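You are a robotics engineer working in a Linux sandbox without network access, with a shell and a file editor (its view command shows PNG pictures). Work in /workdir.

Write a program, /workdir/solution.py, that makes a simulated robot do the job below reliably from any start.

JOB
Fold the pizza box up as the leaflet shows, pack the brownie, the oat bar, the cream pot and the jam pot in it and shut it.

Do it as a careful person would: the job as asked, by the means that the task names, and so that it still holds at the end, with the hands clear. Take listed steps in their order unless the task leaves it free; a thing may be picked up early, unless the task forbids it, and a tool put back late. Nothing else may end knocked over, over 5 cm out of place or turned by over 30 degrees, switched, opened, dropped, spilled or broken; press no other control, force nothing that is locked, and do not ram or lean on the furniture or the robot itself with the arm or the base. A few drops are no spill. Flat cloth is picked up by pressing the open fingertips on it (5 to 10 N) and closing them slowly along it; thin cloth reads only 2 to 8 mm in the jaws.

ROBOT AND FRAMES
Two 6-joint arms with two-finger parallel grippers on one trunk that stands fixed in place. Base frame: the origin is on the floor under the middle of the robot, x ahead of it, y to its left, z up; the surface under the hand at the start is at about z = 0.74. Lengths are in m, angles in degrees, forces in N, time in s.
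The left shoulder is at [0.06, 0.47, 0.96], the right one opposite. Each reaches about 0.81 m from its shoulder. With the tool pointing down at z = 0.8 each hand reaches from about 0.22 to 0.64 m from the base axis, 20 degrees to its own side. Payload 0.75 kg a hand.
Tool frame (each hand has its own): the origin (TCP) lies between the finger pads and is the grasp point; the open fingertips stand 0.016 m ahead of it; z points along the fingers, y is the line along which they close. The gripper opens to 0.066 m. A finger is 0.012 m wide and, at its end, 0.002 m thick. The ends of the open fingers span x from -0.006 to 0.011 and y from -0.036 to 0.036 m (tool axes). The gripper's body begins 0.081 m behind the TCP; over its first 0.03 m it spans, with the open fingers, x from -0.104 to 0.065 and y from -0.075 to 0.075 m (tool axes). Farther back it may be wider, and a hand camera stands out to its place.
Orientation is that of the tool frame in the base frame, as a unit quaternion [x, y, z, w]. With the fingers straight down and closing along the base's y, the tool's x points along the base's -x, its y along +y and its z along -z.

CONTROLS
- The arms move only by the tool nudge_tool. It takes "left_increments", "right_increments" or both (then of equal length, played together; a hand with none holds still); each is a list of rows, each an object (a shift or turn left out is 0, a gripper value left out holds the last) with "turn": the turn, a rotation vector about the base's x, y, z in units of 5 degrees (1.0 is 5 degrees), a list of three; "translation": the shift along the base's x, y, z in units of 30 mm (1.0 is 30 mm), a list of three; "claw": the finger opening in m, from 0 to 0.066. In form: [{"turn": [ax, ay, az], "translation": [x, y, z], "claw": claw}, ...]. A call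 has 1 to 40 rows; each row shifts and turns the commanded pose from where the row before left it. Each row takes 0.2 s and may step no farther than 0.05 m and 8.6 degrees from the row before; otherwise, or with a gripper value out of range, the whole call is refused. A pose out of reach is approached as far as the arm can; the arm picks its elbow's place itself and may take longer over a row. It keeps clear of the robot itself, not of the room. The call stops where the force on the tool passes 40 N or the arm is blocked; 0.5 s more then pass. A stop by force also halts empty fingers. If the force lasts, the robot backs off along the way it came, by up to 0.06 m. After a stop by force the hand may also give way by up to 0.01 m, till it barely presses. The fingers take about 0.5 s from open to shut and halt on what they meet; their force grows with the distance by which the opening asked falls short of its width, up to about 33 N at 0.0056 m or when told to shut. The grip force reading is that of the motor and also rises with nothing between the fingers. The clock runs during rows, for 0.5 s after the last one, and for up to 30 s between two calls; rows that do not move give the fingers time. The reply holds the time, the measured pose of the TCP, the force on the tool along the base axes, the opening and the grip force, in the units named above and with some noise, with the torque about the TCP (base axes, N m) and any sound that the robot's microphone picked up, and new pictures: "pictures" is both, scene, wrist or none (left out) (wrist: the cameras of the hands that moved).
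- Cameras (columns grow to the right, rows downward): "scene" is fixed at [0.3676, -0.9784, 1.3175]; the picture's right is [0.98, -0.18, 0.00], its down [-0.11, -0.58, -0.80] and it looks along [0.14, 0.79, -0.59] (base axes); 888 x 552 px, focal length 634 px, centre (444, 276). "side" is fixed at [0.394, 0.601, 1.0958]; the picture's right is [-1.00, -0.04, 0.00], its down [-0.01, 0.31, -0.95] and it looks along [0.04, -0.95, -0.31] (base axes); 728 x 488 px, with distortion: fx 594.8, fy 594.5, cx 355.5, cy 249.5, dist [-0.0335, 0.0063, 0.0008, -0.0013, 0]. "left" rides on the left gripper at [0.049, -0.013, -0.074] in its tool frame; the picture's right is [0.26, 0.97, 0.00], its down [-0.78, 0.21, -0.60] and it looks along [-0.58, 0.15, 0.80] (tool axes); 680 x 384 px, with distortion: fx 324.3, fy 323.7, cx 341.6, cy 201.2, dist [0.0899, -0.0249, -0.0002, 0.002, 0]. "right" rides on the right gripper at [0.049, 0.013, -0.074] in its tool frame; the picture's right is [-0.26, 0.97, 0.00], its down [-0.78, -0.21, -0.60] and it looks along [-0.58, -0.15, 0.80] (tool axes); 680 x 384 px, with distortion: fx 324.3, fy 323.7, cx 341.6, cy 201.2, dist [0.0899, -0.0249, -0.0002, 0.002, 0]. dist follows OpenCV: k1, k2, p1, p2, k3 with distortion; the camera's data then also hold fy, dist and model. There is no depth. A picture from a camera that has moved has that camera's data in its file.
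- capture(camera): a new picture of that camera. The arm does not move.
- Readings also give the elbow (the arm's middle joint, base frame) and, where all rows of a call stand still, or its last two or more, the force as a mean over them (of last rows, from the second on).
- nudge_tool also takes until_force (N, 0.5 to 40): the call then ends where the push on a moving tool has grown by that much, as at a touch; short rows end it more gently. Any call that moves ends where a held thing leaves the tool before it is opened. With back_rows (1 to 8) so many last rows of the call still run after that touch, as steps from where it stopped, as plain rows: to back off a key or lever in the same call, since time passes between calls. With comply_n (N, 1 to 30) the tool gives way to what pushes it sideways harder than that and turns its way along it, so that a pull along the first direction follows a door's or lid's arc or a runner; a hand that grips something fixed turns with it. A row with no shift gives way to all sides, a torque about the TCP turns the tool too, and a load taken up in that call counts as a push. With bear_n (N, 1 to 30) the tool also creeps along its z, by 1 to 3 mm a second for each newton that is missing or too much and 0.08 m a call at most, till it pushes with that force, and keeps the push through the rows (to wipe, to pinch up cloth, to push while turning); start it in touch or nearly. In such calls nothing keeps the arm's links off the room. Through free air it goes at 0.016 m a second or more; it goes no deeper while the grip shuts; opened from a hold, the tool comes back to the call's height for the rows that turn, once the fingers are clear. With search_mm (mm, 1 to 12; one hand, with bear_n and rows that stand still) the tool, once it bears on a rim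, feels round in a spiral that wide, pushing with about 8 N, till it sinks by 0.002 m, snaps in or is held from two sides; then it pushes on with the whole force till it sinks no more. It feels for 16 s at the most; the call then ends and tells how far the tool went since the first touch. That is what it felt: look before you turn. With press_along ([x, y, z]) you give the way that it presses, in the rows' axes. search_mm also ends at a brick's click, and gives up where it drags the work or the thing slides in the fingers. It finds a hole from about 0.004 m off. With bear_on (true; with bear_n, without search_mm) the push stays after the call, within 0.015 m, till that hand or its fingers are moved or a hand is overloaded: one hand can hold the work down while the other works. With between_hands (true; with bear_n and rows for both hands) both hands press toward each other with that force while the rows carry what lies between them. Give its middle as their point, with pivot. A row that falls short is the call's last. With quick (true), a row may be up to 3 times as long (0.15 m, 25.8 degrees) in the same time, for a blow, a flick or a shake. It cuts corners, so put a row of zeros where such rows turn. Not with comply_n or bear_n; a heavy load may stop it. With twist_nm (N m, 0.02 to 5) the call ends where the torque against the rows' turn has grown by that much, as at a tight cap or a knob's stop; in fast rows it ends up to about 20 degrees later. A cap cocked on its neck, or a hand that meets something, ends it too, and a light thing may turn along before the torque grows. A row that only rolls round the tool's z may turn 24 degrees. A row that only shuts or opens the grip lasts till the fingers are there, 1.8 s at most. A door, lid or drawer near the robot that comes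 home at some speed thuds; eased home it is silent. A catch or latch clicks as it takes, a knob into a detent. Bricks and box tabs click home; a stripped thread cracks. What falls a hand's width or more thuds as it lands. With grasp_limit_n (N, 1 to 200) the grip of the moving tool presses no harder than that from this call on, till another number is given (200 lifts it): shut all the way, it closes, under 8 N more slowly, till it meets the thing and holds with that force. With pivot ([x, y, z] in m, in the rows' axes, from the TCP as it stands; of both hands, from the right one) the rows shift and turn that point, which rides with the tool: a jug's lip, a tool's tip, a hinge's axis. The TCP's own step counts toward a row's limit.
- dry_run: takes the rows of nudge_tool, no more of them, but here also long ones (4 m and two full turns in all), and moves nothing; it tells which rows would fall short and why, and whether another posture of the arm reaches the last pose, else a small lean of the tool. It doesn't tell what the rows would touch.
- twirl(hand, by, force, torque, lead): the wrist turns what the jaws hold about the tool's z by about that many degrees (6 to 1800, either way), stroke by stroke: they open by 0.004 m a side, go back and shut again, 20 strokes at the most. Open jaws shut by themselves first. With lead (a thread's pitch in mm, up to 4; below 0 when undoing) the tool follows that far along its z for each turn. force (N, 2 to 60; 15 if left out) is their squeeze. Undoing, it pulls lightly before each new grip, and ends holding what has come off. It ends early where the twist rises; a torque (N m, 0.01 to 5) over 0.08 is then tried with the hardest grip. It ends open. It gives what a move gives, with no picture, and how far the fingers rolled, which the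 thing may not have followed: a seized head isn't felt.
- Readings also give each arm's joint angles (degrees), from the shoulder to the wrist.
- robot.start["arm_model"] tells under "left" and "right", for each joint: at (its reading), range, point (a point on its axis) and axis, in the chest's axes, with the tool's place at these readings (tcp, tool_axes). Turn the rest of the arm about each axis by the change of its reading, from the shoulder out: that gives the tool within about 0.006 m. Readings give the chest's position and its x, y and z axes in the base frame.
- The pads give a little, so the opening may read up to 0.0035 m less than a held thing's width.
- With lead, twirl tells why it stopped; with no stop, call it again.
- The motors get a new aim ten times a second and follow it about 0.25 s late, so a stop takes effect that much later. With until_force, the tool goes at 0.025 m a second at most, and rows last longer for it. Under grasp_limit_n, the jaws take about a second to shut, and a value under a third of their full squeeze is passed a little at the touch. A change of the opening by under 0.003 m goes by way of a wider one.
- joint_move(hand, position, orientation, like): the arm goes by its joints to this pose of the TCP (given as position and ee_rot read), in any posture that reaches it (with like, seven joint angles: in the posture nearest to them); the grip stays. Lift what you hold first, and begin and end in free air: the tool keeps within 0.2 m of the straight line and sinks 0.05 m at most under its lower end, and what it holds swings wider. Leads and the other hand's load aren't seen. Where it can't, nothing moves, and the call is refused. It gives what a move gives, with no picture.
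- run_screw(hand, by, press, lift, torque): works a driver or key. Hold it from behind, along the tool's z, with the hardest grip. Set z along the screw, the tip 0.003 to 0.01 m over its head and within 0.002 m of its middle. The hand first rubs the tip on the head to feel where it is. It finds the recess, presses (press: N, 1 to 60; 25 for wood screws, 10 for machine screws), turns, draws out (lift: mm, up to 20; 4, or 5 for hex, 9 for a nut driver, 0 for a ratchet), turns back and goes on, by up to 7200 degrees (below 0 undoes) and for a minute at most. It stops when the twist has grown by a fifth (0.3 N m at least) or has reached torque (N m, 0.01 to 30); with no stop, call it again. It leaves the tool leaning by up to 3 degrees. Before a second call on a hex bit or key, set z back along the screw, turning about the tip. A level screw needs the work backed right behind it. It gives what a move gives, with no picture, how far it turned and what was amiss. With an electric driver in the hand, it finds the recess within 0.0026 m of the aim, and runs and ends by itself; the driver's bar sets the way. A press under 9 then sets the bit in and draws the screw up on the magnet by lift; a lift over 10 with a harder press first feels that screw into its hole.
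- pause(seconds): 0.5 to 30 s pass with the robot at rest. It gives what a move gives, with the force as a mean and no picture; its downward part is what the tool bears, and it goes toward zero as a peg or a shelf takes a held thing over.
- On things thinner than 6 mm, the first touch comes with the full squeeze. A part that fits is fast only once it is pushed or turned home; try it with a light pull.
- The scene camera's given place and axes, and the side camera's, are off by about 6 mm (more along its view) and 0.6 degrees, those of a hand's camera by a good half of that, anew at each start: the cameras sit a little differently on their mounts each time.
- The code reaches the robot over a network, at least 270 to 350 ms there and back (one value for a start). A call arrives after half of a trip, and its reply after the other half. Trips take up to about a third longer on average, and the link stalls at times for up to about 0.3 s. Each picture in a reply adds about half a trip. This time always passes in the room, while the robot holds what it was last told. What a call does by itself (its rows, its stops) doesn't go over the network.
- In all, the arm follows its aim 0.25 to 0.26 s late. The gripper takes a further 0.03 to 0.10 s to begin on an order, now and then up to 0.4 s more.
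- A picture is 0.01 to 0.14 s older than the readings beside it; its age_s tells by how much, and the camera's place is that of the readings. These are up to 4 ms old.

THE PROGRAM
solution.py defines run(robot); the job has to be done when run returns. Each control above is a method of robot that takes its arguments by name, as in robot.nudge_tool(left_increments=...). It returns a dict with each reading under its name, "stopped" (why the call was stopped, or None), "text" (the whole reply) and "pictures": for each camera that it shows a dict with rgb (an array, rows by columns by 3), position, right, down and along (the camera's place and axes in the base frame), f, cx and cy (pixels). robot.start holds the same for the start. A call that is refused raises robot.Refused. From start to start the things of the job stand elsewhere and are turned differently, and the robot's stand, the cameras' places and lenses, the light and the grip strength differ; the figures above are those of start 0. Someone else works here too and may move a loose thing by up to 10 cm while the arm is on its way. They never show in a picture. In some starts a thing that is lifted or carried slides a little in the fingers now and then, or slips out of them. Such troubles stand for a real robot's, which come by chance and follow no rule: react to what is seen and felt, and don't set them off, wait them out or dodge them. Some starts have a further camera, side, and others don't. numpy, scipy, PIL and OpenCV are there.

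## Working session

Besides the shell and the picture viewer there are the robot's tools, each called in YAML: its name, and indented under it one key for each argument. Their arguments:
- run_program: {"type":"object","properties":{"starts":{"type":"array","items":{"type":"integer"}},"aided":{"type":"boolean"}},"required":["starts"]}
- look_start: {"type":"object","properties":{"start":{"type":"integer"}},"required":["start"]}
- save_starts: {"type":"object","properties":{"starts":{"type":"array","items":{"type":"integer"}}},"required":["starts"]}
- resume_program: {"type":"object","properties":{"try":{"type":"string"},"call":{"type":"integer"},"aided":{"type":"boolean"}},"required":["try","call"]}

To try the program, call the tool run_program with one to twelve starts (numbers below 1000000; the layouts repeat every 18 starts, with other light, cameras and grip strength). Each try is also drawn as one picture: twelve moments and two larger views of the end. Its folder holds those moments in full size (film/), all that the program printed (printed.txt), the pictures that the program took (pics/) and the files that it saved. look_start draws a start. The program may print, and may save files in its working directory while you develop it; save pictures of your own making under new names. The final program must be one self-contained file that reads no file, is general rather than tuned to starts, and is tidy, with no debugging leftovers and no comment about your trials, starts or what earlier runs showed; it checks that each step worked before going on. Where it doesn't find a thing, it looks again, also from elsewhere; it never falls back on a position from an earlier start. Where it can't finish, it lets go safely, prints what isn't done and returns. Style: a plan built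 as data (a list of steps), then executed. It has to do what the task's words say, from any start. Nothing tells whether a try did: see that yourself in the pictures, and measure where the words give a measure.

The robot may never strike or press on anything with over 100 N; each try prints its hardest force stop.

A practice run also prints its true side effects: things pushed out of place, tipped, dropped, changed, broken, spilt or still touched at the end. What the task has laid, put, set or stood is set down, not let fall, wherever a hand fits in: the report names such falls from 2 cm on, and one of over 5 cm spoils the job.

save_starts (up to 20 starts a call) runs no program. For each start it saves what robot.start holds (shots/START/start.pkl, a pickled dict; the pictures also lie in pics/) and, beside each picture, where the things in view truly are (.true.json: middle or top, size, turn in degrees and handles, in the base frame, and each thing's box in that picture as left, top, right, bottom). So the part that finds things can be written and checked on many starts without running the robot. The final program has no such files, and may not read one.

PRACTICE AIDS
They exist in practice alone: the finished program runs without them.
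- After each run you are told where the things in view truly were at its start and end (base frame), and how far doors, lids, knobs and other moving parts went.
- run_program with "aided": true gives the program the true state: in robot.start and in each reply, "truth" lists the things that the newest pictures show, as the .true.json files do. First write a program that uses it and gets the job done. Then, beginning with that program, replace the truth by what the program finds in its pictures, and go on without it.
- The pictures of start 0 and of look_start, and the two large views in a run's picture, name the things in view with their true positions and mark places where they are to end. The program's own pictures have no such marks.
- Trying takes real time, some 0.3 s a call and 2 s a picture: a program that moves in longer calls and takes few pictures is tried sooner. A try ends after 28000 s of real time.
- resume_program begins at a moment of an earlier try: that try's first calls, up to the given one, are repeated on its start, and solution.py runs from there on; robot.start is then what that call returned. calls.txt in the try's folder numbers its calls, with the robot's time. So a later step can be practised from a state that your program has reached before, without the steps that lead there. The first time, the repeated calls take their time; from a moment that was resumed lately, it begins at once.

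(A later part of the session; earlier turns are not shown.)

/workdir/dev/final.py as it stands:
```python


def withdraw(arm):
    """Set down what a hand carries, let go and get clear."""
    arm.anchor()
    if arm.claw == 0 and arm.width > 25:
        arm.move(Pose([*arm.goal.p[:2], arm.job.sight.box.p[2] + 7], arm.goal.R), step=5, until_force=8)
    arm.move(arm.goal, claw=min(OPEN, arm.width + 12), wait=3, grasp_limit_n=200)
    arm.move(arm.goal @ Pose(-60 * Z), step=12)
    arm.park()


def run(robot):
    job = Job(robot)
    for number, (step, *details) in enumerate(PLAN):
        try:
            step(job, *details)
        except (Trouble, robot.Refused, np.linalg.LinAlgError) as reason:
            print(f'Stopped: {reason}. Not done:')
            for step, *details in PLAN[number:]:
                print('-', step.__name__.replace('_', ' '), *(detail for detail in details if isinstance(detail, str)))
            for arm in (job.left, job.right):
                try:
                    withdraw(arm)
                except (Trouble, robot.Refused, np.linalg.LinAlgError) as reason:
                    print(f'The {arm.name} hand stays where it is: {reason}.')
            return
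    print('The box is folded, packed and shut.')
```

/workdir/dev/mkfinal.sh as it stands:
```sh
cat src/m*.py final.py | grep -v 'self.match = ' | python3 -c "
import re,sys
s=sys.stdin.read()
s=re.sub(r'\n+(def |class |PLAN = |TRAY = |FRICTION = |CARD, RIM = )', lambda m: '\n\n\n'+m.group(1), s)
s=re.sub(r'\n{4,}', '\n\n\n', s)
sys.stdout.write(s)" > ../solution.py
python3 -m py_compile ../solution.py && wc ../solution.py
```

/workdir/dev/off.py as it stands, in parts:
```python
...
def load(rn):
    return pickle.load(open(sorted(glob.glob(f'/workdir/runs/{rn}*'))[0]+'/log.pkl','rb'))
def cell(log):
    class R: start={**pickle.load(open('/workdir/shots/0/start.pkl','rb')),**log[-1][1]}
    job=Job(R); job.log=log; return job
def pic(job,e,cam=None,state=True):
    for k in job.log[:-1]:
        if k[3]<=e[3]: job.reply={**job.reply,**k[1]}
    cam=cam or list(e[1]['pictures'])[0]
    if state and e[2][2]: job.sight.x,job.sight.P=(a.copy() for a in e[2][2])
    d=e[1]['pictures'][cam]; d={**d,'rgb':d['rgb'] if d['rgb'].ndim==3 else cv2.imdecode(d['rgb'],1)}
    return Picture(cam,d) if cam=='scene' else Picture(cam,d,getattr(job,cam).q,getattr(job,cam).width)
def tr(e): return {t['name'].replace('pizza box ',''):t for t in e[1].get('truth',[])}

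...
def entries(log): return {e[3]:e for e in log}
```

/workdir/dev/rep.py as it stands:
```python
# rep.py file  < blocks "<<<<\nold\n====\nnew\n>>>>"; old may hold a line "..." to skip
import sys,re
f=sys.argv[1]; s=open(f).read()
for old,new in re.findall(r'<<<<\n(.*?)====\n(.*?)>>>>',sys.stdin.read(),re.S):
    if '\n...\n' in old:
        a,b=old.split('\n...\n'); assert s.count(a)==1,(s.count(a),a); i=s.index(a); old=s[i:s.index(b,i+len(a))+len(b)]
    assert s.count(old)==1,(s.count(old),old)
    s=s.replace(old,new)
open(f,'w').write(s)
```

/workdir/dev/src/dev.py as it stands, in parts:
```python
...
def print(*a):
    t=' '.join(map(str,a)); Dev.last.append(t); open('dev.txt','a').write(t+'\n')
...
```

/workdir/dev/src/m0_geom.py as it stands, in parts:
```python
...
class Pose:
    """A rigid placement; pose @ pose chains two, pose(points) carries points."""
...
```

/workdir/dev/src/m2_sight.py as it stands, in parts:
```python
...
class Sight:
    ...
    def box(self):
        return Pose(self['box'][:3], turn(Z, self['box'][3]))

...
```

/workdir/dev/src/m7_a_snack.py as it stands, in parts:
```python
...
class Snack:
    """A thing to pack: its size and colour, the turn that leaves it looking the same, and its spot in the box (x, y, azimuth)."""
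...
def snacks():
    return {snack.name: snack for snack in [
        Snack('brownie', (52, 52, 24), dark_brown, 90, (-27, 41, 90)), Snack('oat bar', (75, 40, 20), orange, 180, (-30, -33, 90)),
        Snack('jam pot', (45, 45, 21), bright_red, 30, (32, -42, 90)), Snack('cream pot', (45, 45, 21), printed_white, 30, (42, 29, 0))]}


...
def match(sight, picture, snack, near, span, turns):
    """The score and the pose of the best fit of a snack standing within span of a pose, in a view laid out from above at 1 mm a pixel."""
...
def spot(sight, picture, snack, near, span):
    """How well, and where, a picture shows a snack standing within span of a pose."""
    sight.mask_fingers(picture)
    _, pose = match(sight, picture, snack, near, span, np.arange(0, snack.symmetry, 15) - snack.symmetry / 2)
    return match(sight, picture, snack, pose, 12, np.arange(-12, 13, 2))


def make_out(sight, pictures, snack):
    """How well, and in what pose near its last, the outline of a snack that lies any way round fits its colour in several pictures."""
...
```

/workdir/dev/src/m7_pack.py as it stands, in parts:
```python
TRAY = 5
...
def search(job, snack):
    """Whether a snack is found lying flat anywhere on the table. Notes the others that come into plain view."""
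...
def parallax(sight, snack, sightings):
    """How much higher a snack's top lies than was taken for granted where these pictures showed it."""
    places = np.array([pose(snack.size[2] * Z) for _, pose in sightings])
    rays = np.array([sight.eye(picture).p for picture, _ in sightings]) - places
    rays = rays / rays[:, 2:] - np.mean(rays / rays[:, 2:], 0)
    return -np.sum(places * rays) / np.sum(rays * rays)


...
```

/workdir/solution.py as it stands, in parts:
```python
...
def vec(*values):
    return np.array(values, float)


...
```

View /workdir/dev/b.png

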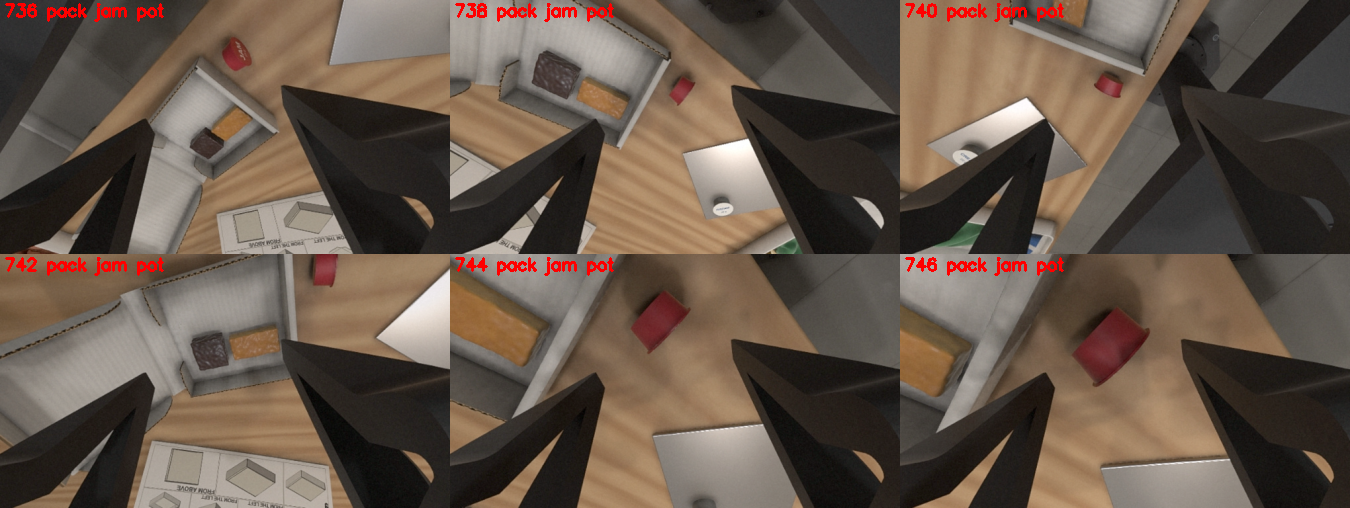

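View /workdir/dev/a.png

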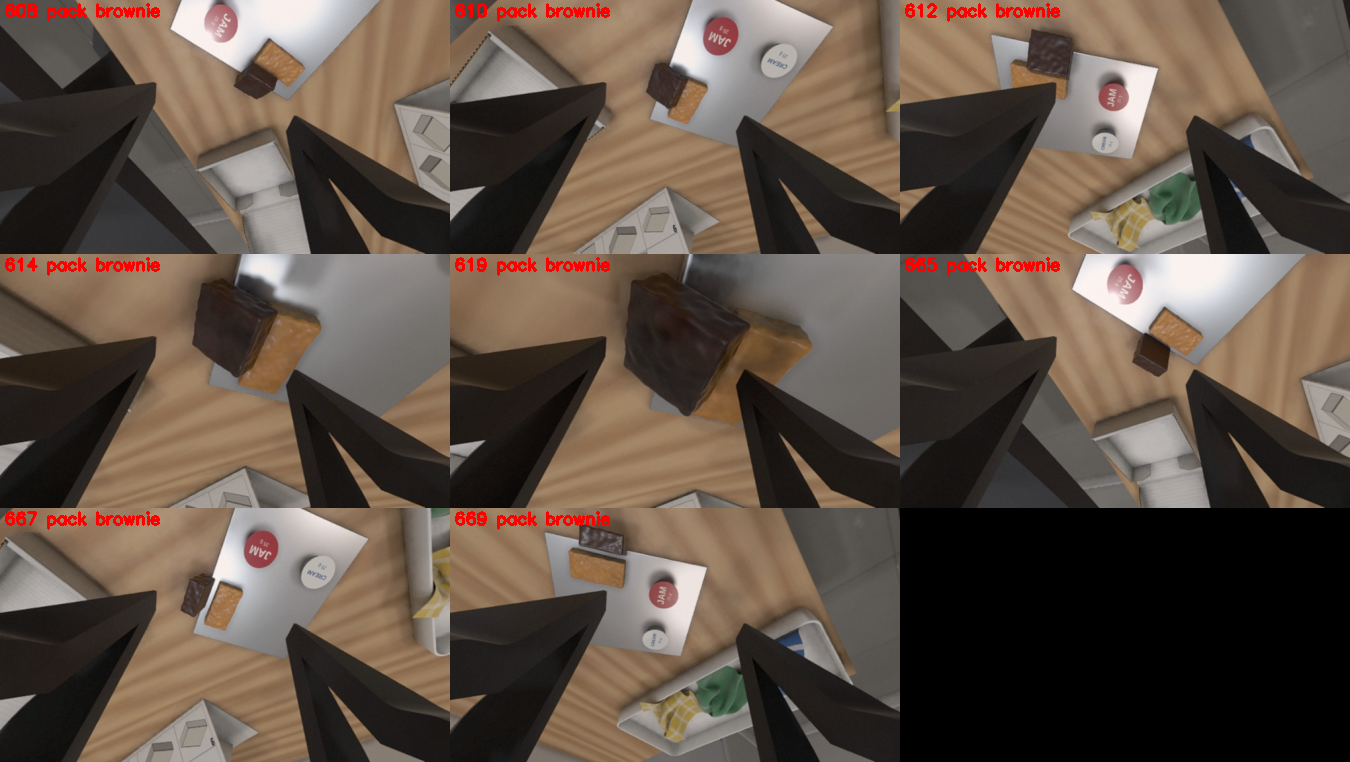

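```bash
cd /workdir/dev; cat off.py | head -50; grep -H "FLAT" ../runs/10[0-4]_*/dev.log ../runs/099_*/dev.log | sed 's#../runs/##; s#/dev.log:##' | cut -c1-150 | wc -l; grep -H "FLAT" ../runs/10[0-4]_*/dev.log ../runs/099_*/dev.log | sed 's#../runs/##; s#/dev.log:##; s/array//g' | cut -c1-150; nproc
```

```text
import sys,pickle,glob,time
exec(''.join(open(f).read() for f in sorted(glob.glob('/workdir/dev/src/m*.py'))+['/workdir/dev/x.py']))
np.set_printoptions(precision=1,suppress=True,linewidth=200)
def load(rn):
    return pickle.load(open(sorted(glob.glob(f'/workdir/runs/{rn}*'))[0]+'/log.pkl','rb'))
def cell(log):
    class R: start={**pickle.load(open('/workdir/shots/0/start.pkl','rb')),**log[-1][1]}
    job=Job(R); job.log=log; return job
def pic(job,e,cam=None,state=True):
    for k in job.log[:-1]:
        if k[3]<=e[3]: job.reply={**job.reply,**k[1]}
    cam=cam or list(e[1]['pictures'])[0]
    if state and e[2][2]: job.sight.x,job.sight.P=(a.copy() for a in e[2][2])
    d=e[1]['pictures'][cam]; d={**d,'rgb':d['rgb'] if d['rgb'].ndim==3 else cv2.imdecode(d['rgb'],1)}
    return Picture(cam,d) if cam=='scene' else Picture(cam,d,getattr(job,cam).q,getattr(job,cam).width)
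def tr(e): return {t['name'].replace('pizza box ',''):t for t in e[1].get('truth',[])}

def draw(S,p,among=None,scale=1.5):
    S.mask_fingers(p); n,_,px,nm,_=S.outline(p,among); im=cv2.resize(np.ascontiguousarray((255*(p.rgb[:,:,::-1]/255.)**.8).astype(np.uint8)),None,fx=scale,fy=scale)
    if len(n):
        off,found,lit=p.edges(px,nm,2.5)
        for q,o,f,l in zip(px,off,found,lit): cv2.circle(im,tuple(((q+.5)*scale).astype(int)),1,(0,255,0) if f and abs(o)<1.5 else (0,0,255) if l else (255,0,0),-1)
    return im
def show(ims,cols=2):
    h=max(i.shape[0] for i in ims); w=max(i.shape[1] for i in ims); ims=[np.pad(i,((0,h-i.shape[0]),(0,w-i.shape[1]),(0,0))) for i in ims]
    while len(ims)%cols: ims.append(ims[0]*0)
    cv2.imwrite('/workdir/dev/a.png',np.vstack([np.hstack(ims[r:r+cols]) for r in range(0,len(ims),cols)]))
def entries(log): return {e[3]:e for e in log}
85
101_start84  FLAT False 770 jam pot (([338.2, -51.5, 752.5]), 6) (([340., -43., 750.]), 180, -47.0)
101_start84  FLAT False 794 jam pot (([341. , -52.7, 751.1]), 2) (([342., -45., 750.]), 180, -88.0)
101_start84  FLAT False 816 jam pot (([340.6, -54.2, 750.6]), 0) (([342., -47., 750.]), 180, -68.0)
101_start84  FLAT False 840 jam pot (([338. , -59.9, 751.2]), 2) (([340., -53., 750.]), 180, 10.0)
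101_start85  FLAT False 677 oat bar (([320.7, -63.4, 754.9]), 11) (([323., -60., 750.]), 0, 115.0)
101_start85  FLAT True 700 oat bar (([338.5, -52.8, 755.5]), 0) (([343., -51., 750.]), 0, 75.0)
101_start85  FLAT True 832 cream pot (([ 338.7, -147. ,  756.1]), 0) (([ 337., -145.,  774.]), 60, 1.0)
101_start85  FLAT True 866 cream pot (([ 338.3, -146.8,  756.1]), 0) (([ 337., -145.,  774.]), 60, 1.0)
101_start86  FLAT False 635 brownie (([ 384.2, -157.8,  767.3]), 43) (([ 381., -155.,  755.]), 0, -24.0)
101_start86  FLAT False 660 brownie (([348.1, -54.1, 762. ]), 16) (([341., -54., 752.]), 0, -3.0)
101_start86  FLAT False 684 brownie (([337.1, -59.2, 769.5]), 45) (([336., -57., 752.]), 0, 58.0)
101_start86  FLAT False 700 brownie (([338.5, -57.2, 770.6]), 45) (([336., -57., 752.]), 0, 58.0)
101_start87  FLAT False 698 oat bar (([ 401.8, -146.1,  774. ]), 45) (([ 404., -142.,  774.]), 39, -82.0)
101_start87  FLAT True 725 oat bar (([334.6, -61.3, 755.2]), 0) (([335., -54., 750.]), 0, -1.0)
101_start89  FLAT False 639 brownie (([ 366.5, -200.9,  766.5]), 41) (([ 368., -198.,  755.]), 180, -43.0)
101_start89  FLAT True 664 brownie (([338.6, -62.9, 757.5]), 0) (([ 368., -198.,  755.]), 180, -43.0)
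101_start89  FLAT True 701 oat bar (([470. , 119. , 755.5]), 0) (([474., 113., 755.]), 0, 157.0)
101_start90  FLAT True 659 brownie (([ 382.9, -196.3,  757.3]), 0) (([ 383., -197.,  755.]), 180, 123.0)
101_start90  FLAT True 782 cream pot (([450. ,  24. , 755.8]), 0) (([449.,  24., 755.]), 0, -101.0)
101_start91  FLAT False 643 brownie (([377.5, -11.8, 769.1]), 40) (([376.,  -5., 752.]), 0, -150.0)
101_start91  FLAT False 662 brownie (([379.5,  -5.9, 771.2]), 45) (([376.,  -5., 752.]), 0, -147.0)
101_start91  FLAT False 678 brownie (([380. ,  -5.3, 771.1]), 44) (([376.,  -5., 752.]), 0, -147.0)
101_start91  FLAT False 694 brownie (([379.8,  -5.4, 770.9]), 44) (([376.,  -5., 752.]), 0, -147.0)
101_start92  FLAT False 691 oat bar (([351.2, -79.4, 771.6]), 39) (([352., -83., 772.]), 42, -67.0)
101_start92  FLAT False 706 oat bar (([346.2,   3.5, 750. ]), 0) (([345.,   1., 750.]), 0, -70.0)
101_start93  FLAT False 730 jam pot (([ 342.6, -101.1,  765.5]), 71) (([ 342., -100.,  760.]), 79, -173.0)
101_start93  FLAT True 754 jam pot (([349.9, -61.4, 755.4]), 0) (([347., -56., 750.]), 0, 98.0)
101_start94  FLAT False 721 jam pot (([331.4, -59.4, 753.4]), 8) (([335., -60., 750.]), 180, 123.0)
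101_start94  FLAT False 744 jam pot (([340. , -56.7, 751.5]), 2) (([343., -57., 750.]), 180, 64.0)
101_start94  FLAT False 765 jam pot (([340.2, -57.6, 751.3]), 1) (([343., -57., 750.]), 180, 84.0)
101_start94  FLAT False 788 jam pot (([339.3, -57.9, 751.7]), 2) (([343., -58., 750.]), 180, 103.0)
101_start95  FLAT True 722 oat bar (([478. , 260. , 755.6]), 0) (([474., 265., 755.]), 0, 91.0)
101_start95  FLAT False 773 oat bar (([353.2, -88.4, 776. ]), 50) (([347., -86., 775.]), 48, 115.0)
101_start95  FLAT False 795 oat bar (([332.8, -55.3, 752.5]), 5) (([326., -52., 750.]), 0, 15.0)
101_start95  FLAT False 819 oat bar (([340.5, -54.9, 750.8]), 0) (([333., -52., 750.]), 0, 55.0)
101_start95  FLAT False 843 oat bar (([338.1, -57.6, 750.7]), 0) (([331., -54., 750.]), 0, 55.0)
103_start108  FLAT True 681 oat bar (([356.8, -59.7, 756.1]), 0) None
103_start111  FLAT True 646 brownie (([390.5, -63.2, 757.1]), 0) None
103_start114  FLAT True 705 jam pot (([545. , 102. , 756.2]), 0) None
103_start116  FLAT True 667 brownie (([506. , 126. , 757.1]), 0) None
103_start116  FLAT True 715 brownie (([324.7, -68.4, 757.1]), 0) None
103_start116  FLAT True 753 oat bar (([417. ,  71. , 755.1]), 0) None
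103_start116  FLAT True 765 oat bar (([417. ,  71. , 755.1]), 0) None
103_start116  FLAT True 779 oat bar (([417. ,  71. , 755.1]), 0) None
103_start116  FLAT True 790 oat bar (([416. ,  71. , 755.1]), 0) None
103_start116  FLAT True 803 oat bar (([417. ,  71. , 755.1]), 0) None
103_start116  FLAT True 816 oat bar (([417. ,  71. , 755.1]), 0) None
103_start116  FLAT True 911 jam pot (([320.9, -60.9, 755.6]), 0) None
103_start116  FLAT True 983 cream pot (([321.5, -65.1, 755.6]), 0) None
103_start118  FLAT True 744 jam pot (([536. , 173. , 755.8]), 0) None
104_start120  FLAT True 720 jam pot (([397. ,  39. , 755.6]), 0) (([396.,  35., 750.]), 0, 53.0)
104_start120  FLAT True 783 cream pot (([393.7, -49.8, 755.6]), 0) (([394., -45., 750.]), 0, 43.0)
104_start120  FLAT True 835 cream pot (([ 398.5, -147.5,  755.6]), 0) (([ 394., -148.,  771.]), 27, 47.0)
104_start121  FLAT True 606 brownie (([331.1,  47.5, 757.8]), 0) (([334.,  51., 752.]), 0, 45.0)
104_start121  FLAT False 673 oat bar (([ 402.8, -146. ,  777.3]), 51) (([ 402., -143.,  777.]), 47, 96.0)
104_start121  FLAT True 696 oat bar (([330.6, -56.4, 755.8]), 0) (([333., -54., 750.]), 0, 179.0)
104_start121  FLAT True 830 jam pot (([ 370.3, -174.6,  756.3]), 0) (([ 369., -171.,  753.]), 0, 73.0)
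104_start122  FLAT True 687 oat bar (([458.9, 109.9, 755.6]), 0) (([456., 107., 755.]), 0, 3.0)
104_start122  FLAT True 785 jam pot (([ 357.6, -147.4,  756.1]), 0) (([ 354., -146.,  754.]), 0, -41.0)
104_start123  FLAT False 693 oat bar (([ 401.3, -190.1,  766.3]), 24) (([ 400., -187.,  766.]), 158, 102.0)
104_start123  FLAT True 719 oat bar (([339.2, -61.1, 755.2]), 0) (([ 400., -187.,  766.]), 158, 102.0)
104_start123  FLAT True 764 jam pot (([363. , -47.3, 755.7]), 0) (([363., -43., 750.]), 0, -99.0)
104_start123  FLAT True 848 oat bar (([ 424.9, -162.5,  755.2]), 0) (([ 427., -161.,  753.]), 180, 98.0)
104_start124  FLAT True 629 brownie (([359.8,  -5.4, 756.8]), 0) (([353., -10., 752.]), 0, 128.0)
104_start124  FLAT False 699 oat bar (([349.7, -83.1, 772.9]), 43) (([348., -82., 773.]), 44, -70.0)
104_start124  FLAT True 722 oat bar (([330.9, -55.2, 754.9]), 0) (([332., -54., 750.]), 0, -169.0)
104_start124  FLAT True 735 oat bar (([396.9, -64.2, 754.9]), 0) (([396., -56., 750.]), 0, -169.0)
104_start124  FLAT True 865 jam pot (([ 363.5, -167.8,  755.4]), 0) (([ 362., -165.,  753.]), 0, 175.0)
104_start125  FLAT True 613 brownie (([ 386.4, -171. ,  757.5]), 0) (([ 386., -168.,  755.]), 0, 71.0)
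104_start125  FLAT True 766 cream pot (([503.8,  56.3, 756. ]), 0) (([507.,  53., 755.]), 0, 74.0)
104_start126  FLAT True 667 brownie (([ 420.1, -187.9,  757.4]), 0) (([ 416., -181.,  755.]), 0, -104.0)
104_start127  FLAT True 612 brownie (([471.4,  17.1, 757. ]), 0) (([469.,  25., 765.]), 34, -143.0)
104_start127  FLAT True 661 brownie (([497.,  31., 757.]), 0) (([466.,  24., 768.]), 108, 38.0)
104_start127  FLAT False 669 brownie (([467.3,  19.7, 768.4]), 74) (([466.,  24., 768.]), 108, 38.0)
104_start128  FLAT True 740 jam pot (([341.7, -77.6, 755.6]), 0) (([343., -85., 760.]), 79, 167.0)
104_start128  FLAT True 758 jam pot (([318.7, -88.2, 755.6]), 0) (([319., -95., 760.]), 79, 26.0)
104_start128  FLAT True 806 cream pot (([364.2,  10.5, 755.6]), 0) (([364.,  10., 750.]), 0, 76.0)
104_start129  FLAT True 736 jam pot (([466.6, 124.1, 755.2]), 0) (([464., 123., 750.]), 0, -158.0)
104_start129  FLAT True 831 cream pot (([342.1, -87.3, 755.2]), 0) (([338., -82., 750.]), 0, 170.0)
104_start134  FLAT True 730 oat bar (([260.1, -84.5, 755.1]), 0) (([257., -83., 750.]), 0, -61.0)
104_start134  FLAT True 755 oat bar (([287.1, -41.1, 755.1]), 0) (([286., -41., 750.]), 180, 114.0)
104_start134  FLAT True 840 cream pot (([309.6,  -9.7, 755.6]), 0) (([311., -11., 750.]), 0, 120.0)
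104_start135  FLAT False 698 oat bar (([351.8, -90.4, 776.4]), 50) (([352., -95., 775.]), 47, 110.0)
104_start135  FLAT True 722 oat bar (([337.1, -60.6, 755.6]), 0) (([334., -61., 750.]), 0, 8.0)
104_start135  FLAT True 818 cream pot (([369.8, -25.5, 756.1]), 0) (([369., -33., 750.]), 0, 38.0)
2
```

```bash
cd /workdir/dev; cat > t50.py <<'E'
from off import *
import re
from multiprocessing import Pool
def one(f):
    rn=f.split('/')[3]; L=[l for l in open(f) if l.startswith('  spot')]; out=[]; groups=[]
    for a,b,c in zip(L,L[1:],L[2:]):
        m=[re.match(r'  spot (\d+) .* ([rl]) (brownie|oat bar|jam pot|cream pot) (\d+) ([\d.]+) \[(.*?)\]',l) for l in (a,b,c)]
        if len({(k[1],k[3],k[4]) for k in m})==1 and m[0][4]=='100' and m[0][3]!='cream pot': groups.append((int(m[0][1]),m[0][3],np.array(m[1][6].split(),float)))
    if not groups: return out
    log=load(rn); job=cell(log); E=entries(log)
    for n,name,p in groups[:4]:
        ns=[k for k in sorted(E) if 0<=k<=n and E[k][1].get('pictures')][-3:]
        ps=[pic(job,E[k]) for k in ns]; ts=[tr(E[k])[name] for k in ns if name in tr(E[k])]; sn=job.snacks[name]; S=job.sight
        near=sn.pose=Pose([*p[:2],S.box.p[2]+TRAY]); sc,po=zip(*(spot(S,q,sn,near,100) for q in ps))
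        si=[(q,o) for q,s,o in zip(ps,sc,po) if s>.45]; par=parallax(S,sn,si) if len(si)>1 else np.nan
        s,pose=make_out(S,ps,sn); sn.pose=pose
        out.append(f"{rn} {n} {name:8s} truth={ts[0]['tilt'] if ts else '?':>3} sc={np.round(100*np.array(sc)).astype(int)} par={par:.1f} mo={s:.2f} tilt={sn.tilt:.0f} dz={pose(sn.size[2]/2*Z)[2]-sn.size[2]/2-S.box.p[2]:.0f}")
    return out
fs=sorted(glob.glob('/workdir/runs/10[134]_*/dev.log'))
with Pool(2) as p:
    for o in p.imap(one,fs):
        for l in o: print(l,flush=True)
E
OMP_NUM_THREADS=1 timeout 500 python3 t50.py
```

```text
101_start84 770 jam pot  truth=180 sc=[ 88 124 121] par=-17.8 mo=0.84 tilt=9 dz=3
101_start84 794 jam pot  truth=180 sc=[124 126 127] par=-16.3 mo=0.86 tilt=3 dz=1
101_start84 816 jam pot  truth=180 sc=[125 126 128] par=-17.4 mo=0.86 tilt=4 dz=1
101_start84 840 jam pot  truth=180 sc=[124 127 128] par=-18.4 mo=0.86 tilt=0 dz=0
101_start85 677 oat bar  truth=  0 sc=[102  93  98] par=-8.9 mo=0.79 tilt=12 dz=4
101_start85 700 oat bar  truth=  0 sc=[102  95  96] par=-8.7 mo=0.79 tilt=6 dz=4
101_start86 635 brownie  truth=  0 sc=[73 71 78] par=-13.5 mo=0.56 tilt=42 dz=15
101_start86 660 brownie  truth=  0 sc=[79 71 84] par=-14.1 mo=0.59 tilt=16 dz=10
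101_start86 684 brownie  truth=  0 sc=[78 73 81] par=-15.0 mo=0.54 tilt=34 dz=17
101_start86 700 brownie  truth=  0 sc=[80 73 81] par=-14.9 mo=0.58 tilt=44 dz=19
101_start87 698 oat bar  truth= 39 sc=[ 56  86 109] par=7.0 mo=0.80 tilt=44 dz=23
101_start87 725 oat bar  truth=  0 sc=[ 95  78 101] par=-9.2 mo=0.74 tilt=4 dz=2
101_start89 639 brownie  truth=180 sc=[80 39 33] par=nan mo=0.36 tilt=89 dz=15
101_start89 664 brownie  truth=  ? sc=[78 91 92] par=-10.2 mo=0.65 tilt=1 dz=0
101_start89 701 oat bar  truth=  0 sc=[84 53 53] par=-5.8 mo=0.62 tilt=3 dz=1
101_start90 659 brownie  truth=180 sc=[83 68 61] par=-6.6 mo=0.60 tilt=3 dz=2
101_start91 643 brownie  truth=  0 sc=[68 59 68] par=-12.5 mo=0.48 tilt=40 dz=16
101_start91 662 brownie  truth=  0 sc=[77 75 79] par=-12.5 mo=0.55 tilt=45 dz=19
101_start91 678 brownie  truth=  0 sc=[76 74 78] par=-12.4 mo=0.55 tilt=44 dz=18
101_start91 694 brownie  truth=  0 sc=[75 76 78] par=-12.5 mo=0.55 tilt=45 dz=19
101_start92 691 oat bar  truth= 42 sc=[116  68  62] par=18.7 mo=0.80 tilt=39 dz=22
101_start92 706 oat bar  truth=  0 sc=[ 43  73 101] par=-9.4 mo=0.65 tilt=0 dz=0
101_start93 730 jam pot  truth= 79 sc=[86 37 38] par=nan mo=0.77 tilt=71 dz=15
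101_start93 754 jam pot  truth=  0 sc=[143 143 143] par=-6.8 mo=0.97 tilt=15 dz=4
101_start94 721 jam pot  truth=180 sc=[119 122 124] par=-20.9 mo=0.82 tilt=11 dz=3
101_start94 744 jam pot  truth=180 sc=[126 125 127] par=-21.5 mo=0.82 tilt=3 dz=1
101_start94 765 jam pot  truth=180 sc=[127 126 127] par=-20.8 mo=0.83 tilt=1 dz=0
101_start94 788 jam pot  truth=180 sc=[126 125 126] par=-20.9 mo=0.82 tilt=4 dz=1
101_start95 722 oat bar  truth=  0 sc=[69 85 89] par=-8.7 mo=0.58 tilt=56 dz=12
101_start95 773 oat bar  truth= 48 sc=[113  59  50] par=27.8 mo=0.82 tilt=51 dz=26
101_start95 795 oat bar  truth=  0 sc=[98 82 92] par=-10.3 mo=0.77 tilt=7 dz=3
101_start95 819 oat bar  truth=  0 sc=[96 87 93] par=-11.8 mo=0.78 tilt=1 dz=0
103_start108 681 oat bar  truth=  ? sc=[ 67  60 102] par=-10.3 mo=0.58 tilt=4 dz=2
103_start111 646 brownie  truth=  ? sc=[75 73 87] par=-8.3 mo=0.70 tilt=38 dz=15
103_start114 705 jam pot  truth=  ? sc=[ 75 140 138] par=-0.7 mo=0.62 tilt=3 dz=5
103_start116 667 brownie  truth=  ? sc=[77 86 63] par=-10.6 mo=0.45 tilt=0 dz=0
103_start116 715 brownie  truth=  ? sc=[47 51 76] par=-9.4 mo=0.46 tilt=38 dz=16
103_start116 753 oat bar  truth=  ? sc=[80 61 51] par=-8.9 mo=0.41 tilt=50 dz=12
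103_start116 765 oat bar  truth=  ? sc=[81 61 54] par=-8.8 mo=0.42 tilt=50 dz=12
103_start118 744 jam pot  truth=  ? sc=[ 18 141 133] par=-6.7 mo=0.94 tilt=10 dz=3
104_start120 720 jam pot  truth=  0 sc=[143 141 142] par=-9.0 mo=0.98 tilt=1 dz=0
104_start121 606 brownie  truth=  0 sc=[74 74 77] par=-15.3 mo=0.50 tilt=16 dz=9
104_start121 673 oat bar  truth= 47 sc=[ 37  77 109] par=24.1 mo=0.78 tilt=51 dz=27
104_start121 696 oat bar  truth=  0 sc=[98 88 86] par=-11.0 mo=0.76 tilt=14 dz=5
104_start121 830 jam pot  truth=  0 sc=[144 128 143] par=-0.9 mo=0.92 tilt=22 dz=10
104_start122 687 oat bar  truth=  0 sc=[84 78 83] par=-9.8 mo=0.57 tilt=3 dz=1
104_start122 785 jam pot  truth=  0 sc=[124 142 140] par=1.8 mo=0.92 tilt=25 dz=11
104_start123 693 oat bar  truth=158 sc=[61 19 41] par=nan mo=0.55 tilt=32 dz=17
104_start123 719 oat bar  truth=  ? sc=[62 64 83] par=-7.9 mo=0.54 tilt=11 dz=4
104_start123 764 jam pot  truth=  0 sc=[141 143 143] par=-3.6 mo=0.97 tilt=15 dz=7
104_start123 848 oat bar  truth=180 sc=[74 29 59] par=-3.1 mo=0.54 tilt=6 dz=4
104_start124 629 brownie  truth=  0 sc=[83 75 72] par=-17.7 mo=0.54 tilt=45 dz=17
104_start124 699 oat bar  truth= 44 sc=[115  65  56] par=23.3 mo=0.81 tilt=43 dz=23
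104_start124 722 oat bar  truth=  0 sc=[98 77 95] par=-11.4 mo=0.74 tilt=7 dz=3
104_start124 735 oat bar  truth=  0 sc=[ 97  87 100] par=-10.0 mo=0.80 tilt=6 dz=2
104_start125 613 brownie  truth=  0 sc=[78 72 85] par=-10.1 mo=0.53 tilt=8 dz=4
104_start126 667 brownie  truth=  0 sc=[81 77 82] par=-10.1 mo=0.52 tilt=43 dz=15
104_start127 612 brownie  truth= 34 sc=[57 76 90] par=-5.3 mo=0.71 tilt=12 dz=7
104_start127 635 brownie  truth=108 sc=[34 36 34] par=nan mo=0.28 tilt=86 dz=36
104_start127 669 brownie  truth=108 sc=[34 35 31] par=nan mo=0.32 tilt=74 dz=17
104_start128 740 jam pot  truth= 79 sc=[77 49 57] par=-8.8 mo=0.87 tilt=72 dz=10
104_start128 758 jam pot  truth= 79 sc=[82 47 48] par=-8.8 mo=0.88 tilt=72 dz=10
104_start129 736 jam pot  truth=  0 sc=[144 140 141] par=-6.8 mo=0.95 tilt=19 dz=5
104_start134 730 oat bar  truth=  0 sc=[103  90 107] par=-6.3 mo=0.82 tilt=1 dz=0
104_start134 755 oat bar  truth=180 sc=[ 14  40 103] par=nan mo=0.39 tilt=13 dz=4
104_start135 698 oat bar  truth= 47 sc=[107  62  47] par=27.6 mo=0.85 tilt=50 dz=25
104_start135 722 oat bar  truth=  0 sc=[95 84 99] par=-10.9 mo=0.78 tilt=9 dz=4
```

```bash
cd /workdir/dev; cp -r src old/src_105; python3 rep.py src/m7_pack.py <<'E'
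<<<<
    if len(sightings) > 1 and parallax(sight, snack, sightings) < 3:
====
    if len(sightings) > 1 and max(scores) > snack.plain and parallax(sight, snack, sightings) < 3:
>>>>
E
python3 rep.py src/m7_a_snack.py <<'E'
<<<<
    """A thing to pack: its size and colour, the turn that leaves it looking the same, and its spot in the box (x, y, azimuth)."""
====
    """A thing to pack: its size and colour, the turn that leaves it looking the same, its spot in the box (x, y, azimuth),
    and the score that it takes for a picture to show it lying flat."""
>>>>
<<<<
    def __init__(self, name, size, colour, symmetry, spot):
        self.name, self.size, self.colour, self.symmetry, self.spot = name, vec(*size), colour, symmetry, spot
====
    def __init__(self, name, size, colour, symmetry, spot, plain=0.45):
        self.name, self.size, self.colour, self.symmetry, self.spot, self.plain = name, vec(*size), colour, symmetry, spot, plain
>>>>
<<<<
        Snack('brownie', (52, 52, 24), dark_brown, 90, (-27, 41, 90)), Snack('oat bar', (75, 40, 20), orange, 180, (-30, -33, 90)),
        Snack('jam pot', (45, 45, 21), bright_red, 30, (32, -42, 90)), Snack('cream pot', (45, 45, 21), printed_white, 30, (42, 29, 0))]}
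====
        Snack('brownie', (52, 52, 24), dark_brown, 90, (-27, 41, 90)),
        Snack('oat bar', (75, 40, 20), orange, 180, (-30, -33, 90)),
        Snack('jam pot', (45, 45, 21), bright_red, 30, (32, -42, 90), plain=1.05),
        Snack('cream pot', (45, 45, 21), printed_white, 30, (42, 29, 0))]}
>>>>
E
python3 rep.py src/m2_sight.py <<'E'
<<<<
        self.chains, self.index, spread = chains, {}, []
====
        self.chains, self.index, self.shown, spread = chains, {}, 0, []
>>>>
E
sed -i 's/except (Trouble, robot.Refused, np.linalg.LinAlgError) as reason/except Exception as reason/' final.py
sh mkfinal.sh; awk 'length>150{print FILENAME": "FNR": "length}' src/m*.py | wc -l; awk 'length>150{print FILENAME": "FNR": "$0}' src/m*.py; python3 -m pyflakes ../solution.py 2>&1 | head; grep -n '#' ../solution.py
```

```text
 1906 12003 93996 ../solution.py
16
src/m2_sight.py: 56:             self.gaps = np.array([cv2.distanceTransform(np.uint8(~(ridge & (np.abs(wrap(facing - 22.5 * k)) < 28))), cv2.DIST_L2, 3) for k in range(16)])
src/m2_sight.py: 203:             moves[:, self.fold_index(name)] = degree * OWNERS[EDGE_PANEL[n], k, None] * np.cross(hinge.R @ PANELS[name].axis, world - hinge(PANELS[name].crease))
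src/m2_sight.py: 263:             gaps = [picture.gap(pixels + np.einsum('nke,te->tnk', rates @ modes.T, trials), normals, 3 + 0.6 * spread) for picture, pixels, normals, rates in views]
src/m2_sight.py: 338:         found = [(self.update(picture, ~moved.any(1), 0.38 if names else 0.45, pictures[k + 1:]), self.shown > 60) for k, picture in enumerate(pictures)]
src/m3_arm.py: 74:         """The rows that take the command on to these joint readings. Small changes of the opening are held back, since the jaws would open wide for them."""
src/m3_arm.py: 127:         """Go to a pose by the joints, through free air, with the fingertips at that height or higher on the way. An empty hand goes on after a stop."""
src/m4_job.py: 25:         self.right.travel(self.right.facing(box([0, along, 0]), box.R @ down(azimuth), 350, ABOVE_TIPS), claw=OPEN, height=1000 * (self.sight.angles['back wall'] > 15))
src/m5_fold.py: 133:             reply = arm.move(*path, claw=claws[part], push=cut.push(path[-1], pin, press, inward, 100 + 3 * lean), free=False, grasp_limit_n=grip, wait=2 * part[-1])
src/m5_fold.py: 309:     return vec(0, CARD / 2) + 43.1 * polar(wall) + 7 * polar(wall + top) + radius * polar(wall + top + inner) + CARD / 2 * polar(wall + top + inner - 90)
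src/m5_fold.py: 346:     for lean, press, outward in [(7, -2, 0), (7, -2, 0), (18, -2, 0), (6, -2, 0), (18, -2, 0), (6, -2, 0), (-14, 10, 0), (-14, 22, 12), (-14, 22, 18), (7, -2, 0)]:
src/m5_fold.py: 375:     job.sight.doubt(folds={'front wall': (50, 1), 'wall top': (top, 1), 'inner wall': (inner, 1), 'right front ear': (84, 2), 'left front ear': (84, 2)})
src/m5_fold.py: 405:         sight.doubt(folds={'front wall': (89.5, 0.5), 'wall top': (81, 1), 'inner wall': (99, 1), 'right front ear': (88, 2), 'left front ear': (88, 2)})
src/m7_a_snack.py: 80:         inside, along, across = (cv2.matchTemplate(np.float32(a), np.float32(b), cv2.TM_CCORR) for a, b in ((colour, area), (edges.real, rim.real), (edges.imag, rim.imag)))
src/m7_pack.py: 31:     gaps = [(np.abs(other.pose.inv()(fingers(15))) - other.size / 2)[:, :2].max(1) for other in job.snacks.values() if other.pose and other is not snack]
src/m7_pack.py: 47:             return min(takes, key=lambda pose: strain(arm, pose) - 15 * min(8, room(job, snack, pose))), min(leaves, key=lambda pose: strain(arm, pose))
src/m7_pack.py: 139:     """Take a snack by two upright sides and set it down at the relay, turned toward lying flat. It stays if it is wedged in the box, below the rim."""
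python3.13: No module named pyflakes
579:# Rays of the right hand's camera in the tool's axes: its middle, and one that passes clear of the fingers.
856:# For each flap: its length from the crease, where along the crease the hand takes it, and how far the hand may lean.
1041:            # A side that is folded far over presses its ears on the card below, which bends them outward.
1272:# The left hand's opening while it straddles the crease between the lid and its flap.
```

```bash
cd /workdir/dev; cp ../solution.py before.py; awk 'length>140 && length<=150{print FILENAME": "FNR": "$0}' src/m*.py final.py
```

```text
src/m1_card.py: 39:                 ('lid wing', 'lid', (81.5, 0), (1, 0), [(82.7, 139.5), (94.5, 144.4), (106.8, 159), (117.3, 178.6), (117.3, 287), (82.7, 301.2)]),
src/m1_card.py: 90: WHITE = {name: np.r_[True, True, joined((panel.outline + np.roll(panel.outline, -1, 0)) / 2, panel.normals)] for name, panel in PANELS.items()}
src/m2_sight.py: 96:         for a, b, inward in [(high, low, -Z), (low, low + vec(-4, s, -12), X), (high + vec(0.3, 1.2 * s, 0), high + vec(2.4, 7.5 * s, -12), -X)]:
src/m2_sight.py: 114:         parts = [('box', [150, 150, 2, 30]), ('folds', [0.01] * len(NAMES)), ('scene', [8] * 3 + [0.7] * 3), ('shake', [0.3] * 3 + [0.08] * 3)]
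src/m2_sight.py: 250:                 views.append((picture, pixels[some], normals[some], np.einsum('ndk,de->nke', self.slopes(picture, n[some], points[some]), root)))
src/m4_job.py: 51:          'left': [((0, -60), -70, (0, 0), 360), ((0, -100), -120, (20, 0), 280), ((0, -100), -10, (25, 0), 260), ((0, -80), -60, (20, 15), 290)]}
src/m5_fold.py: 151:         if not arm.move(*path, claw=[arm.claw_sent] * 3 + [*openings], push=cut.push(arm.goal, pin, 13), free=False, grasp_limit_n=5)['stopped']:
src/m5_fold.py: 210:         touch = top + (hinge - top) * min(1, max(0, (angle - 70) / 67)) + (radius - 6 + 6 * max(0, angle) / end) * way(angle) + 1.5 * face + pin * Z
src/m5_fold.py: 275:         if np.linalg.norm(target.p[:2] - sight.box.p[:2]) < job.station[3] and abs(wrap(sight['box'][3] - job.station[2])) < job.station[3] / 3.5:
src/m6_lid.py: 8:     """The lid's pose in the box frame, with its plane so far up from lying open: first the back wall turns, up to wall, then the lid on it."""
src/m6_lid.py: 94:     return job.right.move(*(touch(*angles) for angles in np.linspace(start, (90, 66), 16)), touch(90, 68, 190, 2), behind_lid(job, 160), step=8)
src/m6_lid.py: 121:     left.move(poke(job, -119, 44), poke(job, -129, 79), poke(job, -115, 105, SPAN), poke(job, -90, 98, SPAN), claw=[0, 0, SPAN, SPAN], step=12)
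src/m7_a_snack.py: 4:     return ramp(light, -0.3, -0.6) * ramp(yellow, 0, -0.12) * np.interp(cv2.blur(red - 0.7 * yellow, (3, 3)), [0, 0.07, 0.3, 0.4], [0, 1, 1, 0])
src/m7_a_snack.py: 29:         self.corners = np.array([(*share * point, z) for z, share in ((0, 0.82 if self.round else 1), (size[2], 1)) for point in self.rim(0)])
src/m7_a_snack.py: 104:             mask = cv2.fillConvexPoly(np.zeros(weight.shape, np.uint8), cv2.convexHull(np.int32(16 * picture.project(eye(points)))), 1, cv2.LINE_8, 4)
src/m7_a_snack.py: 109:         return minimize(lambda v: -cover(v)[0], v, method='Nelder-Mead', options={'initial_simplex': v + reach * np.eye(7, 6), 'maxfev': 300}).x
src/m7_a_snack.py: 121:     starts = [np.r_[middle, rotvec(turn(Z, yaw) @ turn(axis, tilt)) / 2] for yaw in range(0, 360, 20) for axis in (X, Y) for tilt in (0, 30, 60, 90)]
src/m7_pack.py: 45:         takes, leaves = ([pose for pose in poses if all(map(arm.reaches, (pose, pose + 60 * Z, backed_off(pose))))] for poses in (takes, leaves))
src/m7_pack.py: 74:     arm.travel(arm.facing(point, down(np.degrees(np.arctan2(way[1], way[0])) + aside), 350, ABOVE_TIPS), claw=OPEN, height=950 * (arm is job.right))
src/m7_pack.py: 85:     views = [(left, (360, 240)), (left, (360, 120)), (left, (440, 240)), (left, (480, 160)), (right, relay(job)[:2]), (right, sight.box.p[:2]),
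src/m7_pack.py: 202:     for stage in [lambda: arm.move(lifted, step=12), lambda: arm.settle(lifted, 4), lambda: arm.travel(over, height=0), lambda: arm.settle(over, 2),
```

```bash
cd /workdir/dev; cat > wrap.py <<'E'
import glob,re
W=140
def wrap(l):
    if len(l)<=W: return [l]
    ind=len(l)-len(l.lstrip())
    if l.lstrip().startswith('"""'):
        k=max([m.end() for m in re.finditer(r'[.:] ',l[:W])] or [m.end() for m in re.finditer(r', ',l[:W])])
        return [l[:k].rstrip(),' '*ind+l[k:]]
    st=[]; q=None; c=[]
    for i,ch in enumerate(l):
        if q: q=None if ch==q else q; continue
        if ch in '\'"': q=ch
        elif ch in '([{': st.append(i+1)
        elif ch in ')]}': st and st.pop()
        elif ch==' ' and i<=W:
            col=st[-1] if st else None
            if col is None and l.rstrip().endswith((',',']),',')]}')) and not re.search(r' = |^\s*(for|return|if) ',l): col=ind
            if col is None: continue
            kind=0 if l[i+1:i+5]=='for ' else 1 if l[i-1]==',' else None
            if kind is not None and col+len(l)-i-1<=W and col<i-12: c.append((len(st),kind,abs(i-100),i,col))
    if not c: print('MANUAL',l); return [l]
    *_,i,col=min(c); return [l[:i],' '*col+l[i+1:]]
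for f in sorted(glob.glob('src/m*.py')):
    out=[]
    for l in open(f).read().split('\n'):
        w=wrap(l); out+=w
        if len(w)>1: print('\n'.join(w))
    open(f,'w').write('\n'.join(out))
E
python3 wrap.py
```

```text
                ('lid wing', 'lid', (81.5, 0), (1, 0),
                 [(82.7, 139.5), (94.5, 144.4), (106.8, 159), (117.3, 178.6), (117.3, 287), (82.7, 301.2)]),
WHITE = {name: np.r_[True, True, joined((panel.outline + np.roll(panel.outline, -1, 0)) / 2, panel.normals)]
         for name, panel in PANELS.items()}
            self.gaps = np.array([cv2.distanceTransform(np.uint8(~(ridge & (np.abs(wrap(facing - 22.5 * k)) < 28))), cv2.DIST_L2, 3)
                                  for k in range(16)])
        for a, b, inward in [(high, low, -Z), (low, low + vec(-4, s, -12), X),
                             (high + vec(0.3, 1.2 * s, 0), high + vec(2.4, 7.5 * s, -12), -X)]:
        parts = [('box', [150, 150, 2, 30]), ('folds', [0.01] * len(NAMES)), ('scene', [8] * 3 + [0.7] * 3),
                 ('shake', [0.3] * 3 + [0.08] * 3)]
            moves[:, self.fold_index(name)] = degree * OWNERS[EDGE_PANEL[n], k, None] * np.cross(hinge.R @ PANELS[name].axis,
                                                                                                 world - hinge(PANELS[name].crease))
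                views.append((picture, pixels[some], normals[some],
                              np.einsum('ndk,de->nke', self.slopes(picture, n[some], points[some]), root)))
            gaps = [picture.gap(pixels + np.einsum('nke,te->tnk', rates @ modes.T, trials), normals, 3 + 0.6 * spread)
                    for picture, pixels, normals, rates in views]
        found = [(self.update(picture, ~moved.any(1), 0.38 if names else 0.45, pictures[k + 1:]), self.shown > 60)
                 for k, picture in enumerate(pictures)]
        """The rows that take the command on to these joint readings.
        Small changes of the opening are held back, since the jaws would open wide for them."""
        """Go to a pose by the joints, through free air, with the fingertips at that height or higher on the way.
        An empty hand goes on after a stop."""
        self.right.travel(self.right.facing(box([0, along, 0]), box.R @ down(azimuth), 350, ABOVE_TIPS),
                          claw=OPEN, height=1000 * (self.sight.angles['back wall'] > 15))
         'left': [((0, -60), -70, (0, 0), 360), ((0, -100), -120, (20, 0), 280), ((0, -100), -10, (25, 0), 260),
                  ((0, -80), -60, (20, 15), 290)]}
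            reply = arm.move(*path, claw=claws[part], push=cut.push(path[-1], pin, press, inward, 100 + 3 * lean),
                             free=False, grasp_limit_n=grip, wait=2 * part[-1])
        if not arm.move(*path, claw=[arm.claw_sent] * 3 + [*openings], push=cut.push(arm.goal, pin, 13),
                        free=False, grasp_limit_n=5)['stopped']:
MANUAL         touch = top + (hinge - top) * min(1, max(0, (angle - 70) / 67)) + (radius - 6 + 6 * max(0, angle) / end) * way(angle) + 1.5 * face + pin * Z
MANUAL         if np.linalg.norm(target.p[:2] - sight.box.p[:2]) < job.station[3] and abs(wrap(sight['box'][3] - job.station[2])) < job.station[3] / 3.5:
MANUAL     return vec(0, CARD / 2) + 43.1 * polar(wall) + 7 * polar(wall + top) + radius * polar(wall + top + inner) + CARD / 2 * polar(wall + top + inner - 90)
    for lean, press, outward in [(7, -2, 0), (7, -2, 0), (18, -2, 0), (6, -2, 0), (18, -2, 0),
                                 (6, -2, 0), (-14, 10, 0), (-14, 22, 12), (-14, 22, 18), (7, -2, 0)]:
    job.sight.doubt(folds={'front wall': (50, 1), 'wall top': (top, 1), 'inner wall': (inner, 1),
                           'right front ear': (84, 2), 'left front ear': (84, 2)})
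        sight.doubt(folds={'front wall': (89.5, 0.5), 'wall top': (81, 1), 'inner wall': (99, 1),
                           'right front ear': (88, 2), 'left front ear': (88, 2)})
    """The lid's pose in the box frame, with its plane so far up from lying open:
    first the back wall turns, up to wall, then the lid on it."""
    return job.right.move(*(touch(*angles) for angles in np.linspace(start, (90, 66), 16)),
                          touch(90, 68, 190, 2), behind_lid(job, 160), step=8)
    left.move(poke(job, -119, 44), poke(job, -129, 79), poke(job, -115, 105, SPAN), poke(job, -90, 98, SPAN),
              claw=[0, 0, SPAN, SPAN], step=12)
    return ramp(light, -0.3, -0.6) * ramp(yellow, 0, -0.12) * np.interp(cv2.blur(red - 0.7 * yellow, (3, 3)),
                                                                        [0, 0.07, 0.3, 0.4], [0, 1, 1, 0])
        self.corners = np.array([(*share * point, z) for z, share in ((0, 0.82 if self.round else 1), (size[2], 1))
                                 for point in self.rim(0)])
        inside, along, across = (cv2.matchTemplate(np.float32(a), np.float32(b), cv2.TM_CCORR)
                                 for a, b in ((colour, area), (edges.real, rim.real), (edges.imag, rim.imag)))
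            mask = cv2.fillConvexPoly(np.zeros(weight.shape, np.uint8),
                                      cv2.convexHull(np.int32(16 * picture.project(eye(points)))), 1, cv2.LINE_8, 4)
        return minimize(lambda v: -cover(v)[0], v, method='Nelder-Mead',
                        options={'initial_simplex': v + reach * np.eye(7, 6), 'maxfev': 300}).x
    starts = [np.r_[middle, rotvec(turn(Z, yaw) @ turn(axis, tilt)) / 2] for yaw in range(0, 360, 20)
              for axis in (X, Y) for tilt in (0, 30, 60, 90)]
    gaps = [(np.abs(other.pose.inv()(fingers(15))) - other.size / 2)[:, :2].max(1)
            for other in job.snacks.values() if other.pose and other is not snack]
        takes, leaves = ([pose for pose in poses if all(map(arm.reaches, (pose, pose + 60 * Z, backed_off(pose))))]
                         for poses in (takes, leaves))
MANUAL             return min(takes, key=lambda pose: strain(arm, pose) - 15 * min(8, room(job, snack, pose))), min(leaves, key=lambda pose: strain(arm, pose))
    arm.travel(arm.facing(point, down(np.degrees(np.arctan2(way[1], way[0])) + aside), 350, ABOVE_TIPS),
               claw=OPEN, height=950 * (arm is job.right))
    views = [(left, (360, 240)), (left, (360, 120)), (left, (440, 240)), (left, (480, 160)),
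             (right, relay(job)[:2]), (right, sight.box.p[:2]),
    """Take a snack by two upright sides and set it down at the relay, turned toward lying flat.
    It stays if it is wedged in the box, below the rim."""
    for stage in [lambda: arm.move(lifted, step=12), lambda: arm.settle(lifted, 4),
                  lambda: arm.travel(over, height=0), lambda: arm.settle(over, 2),
```

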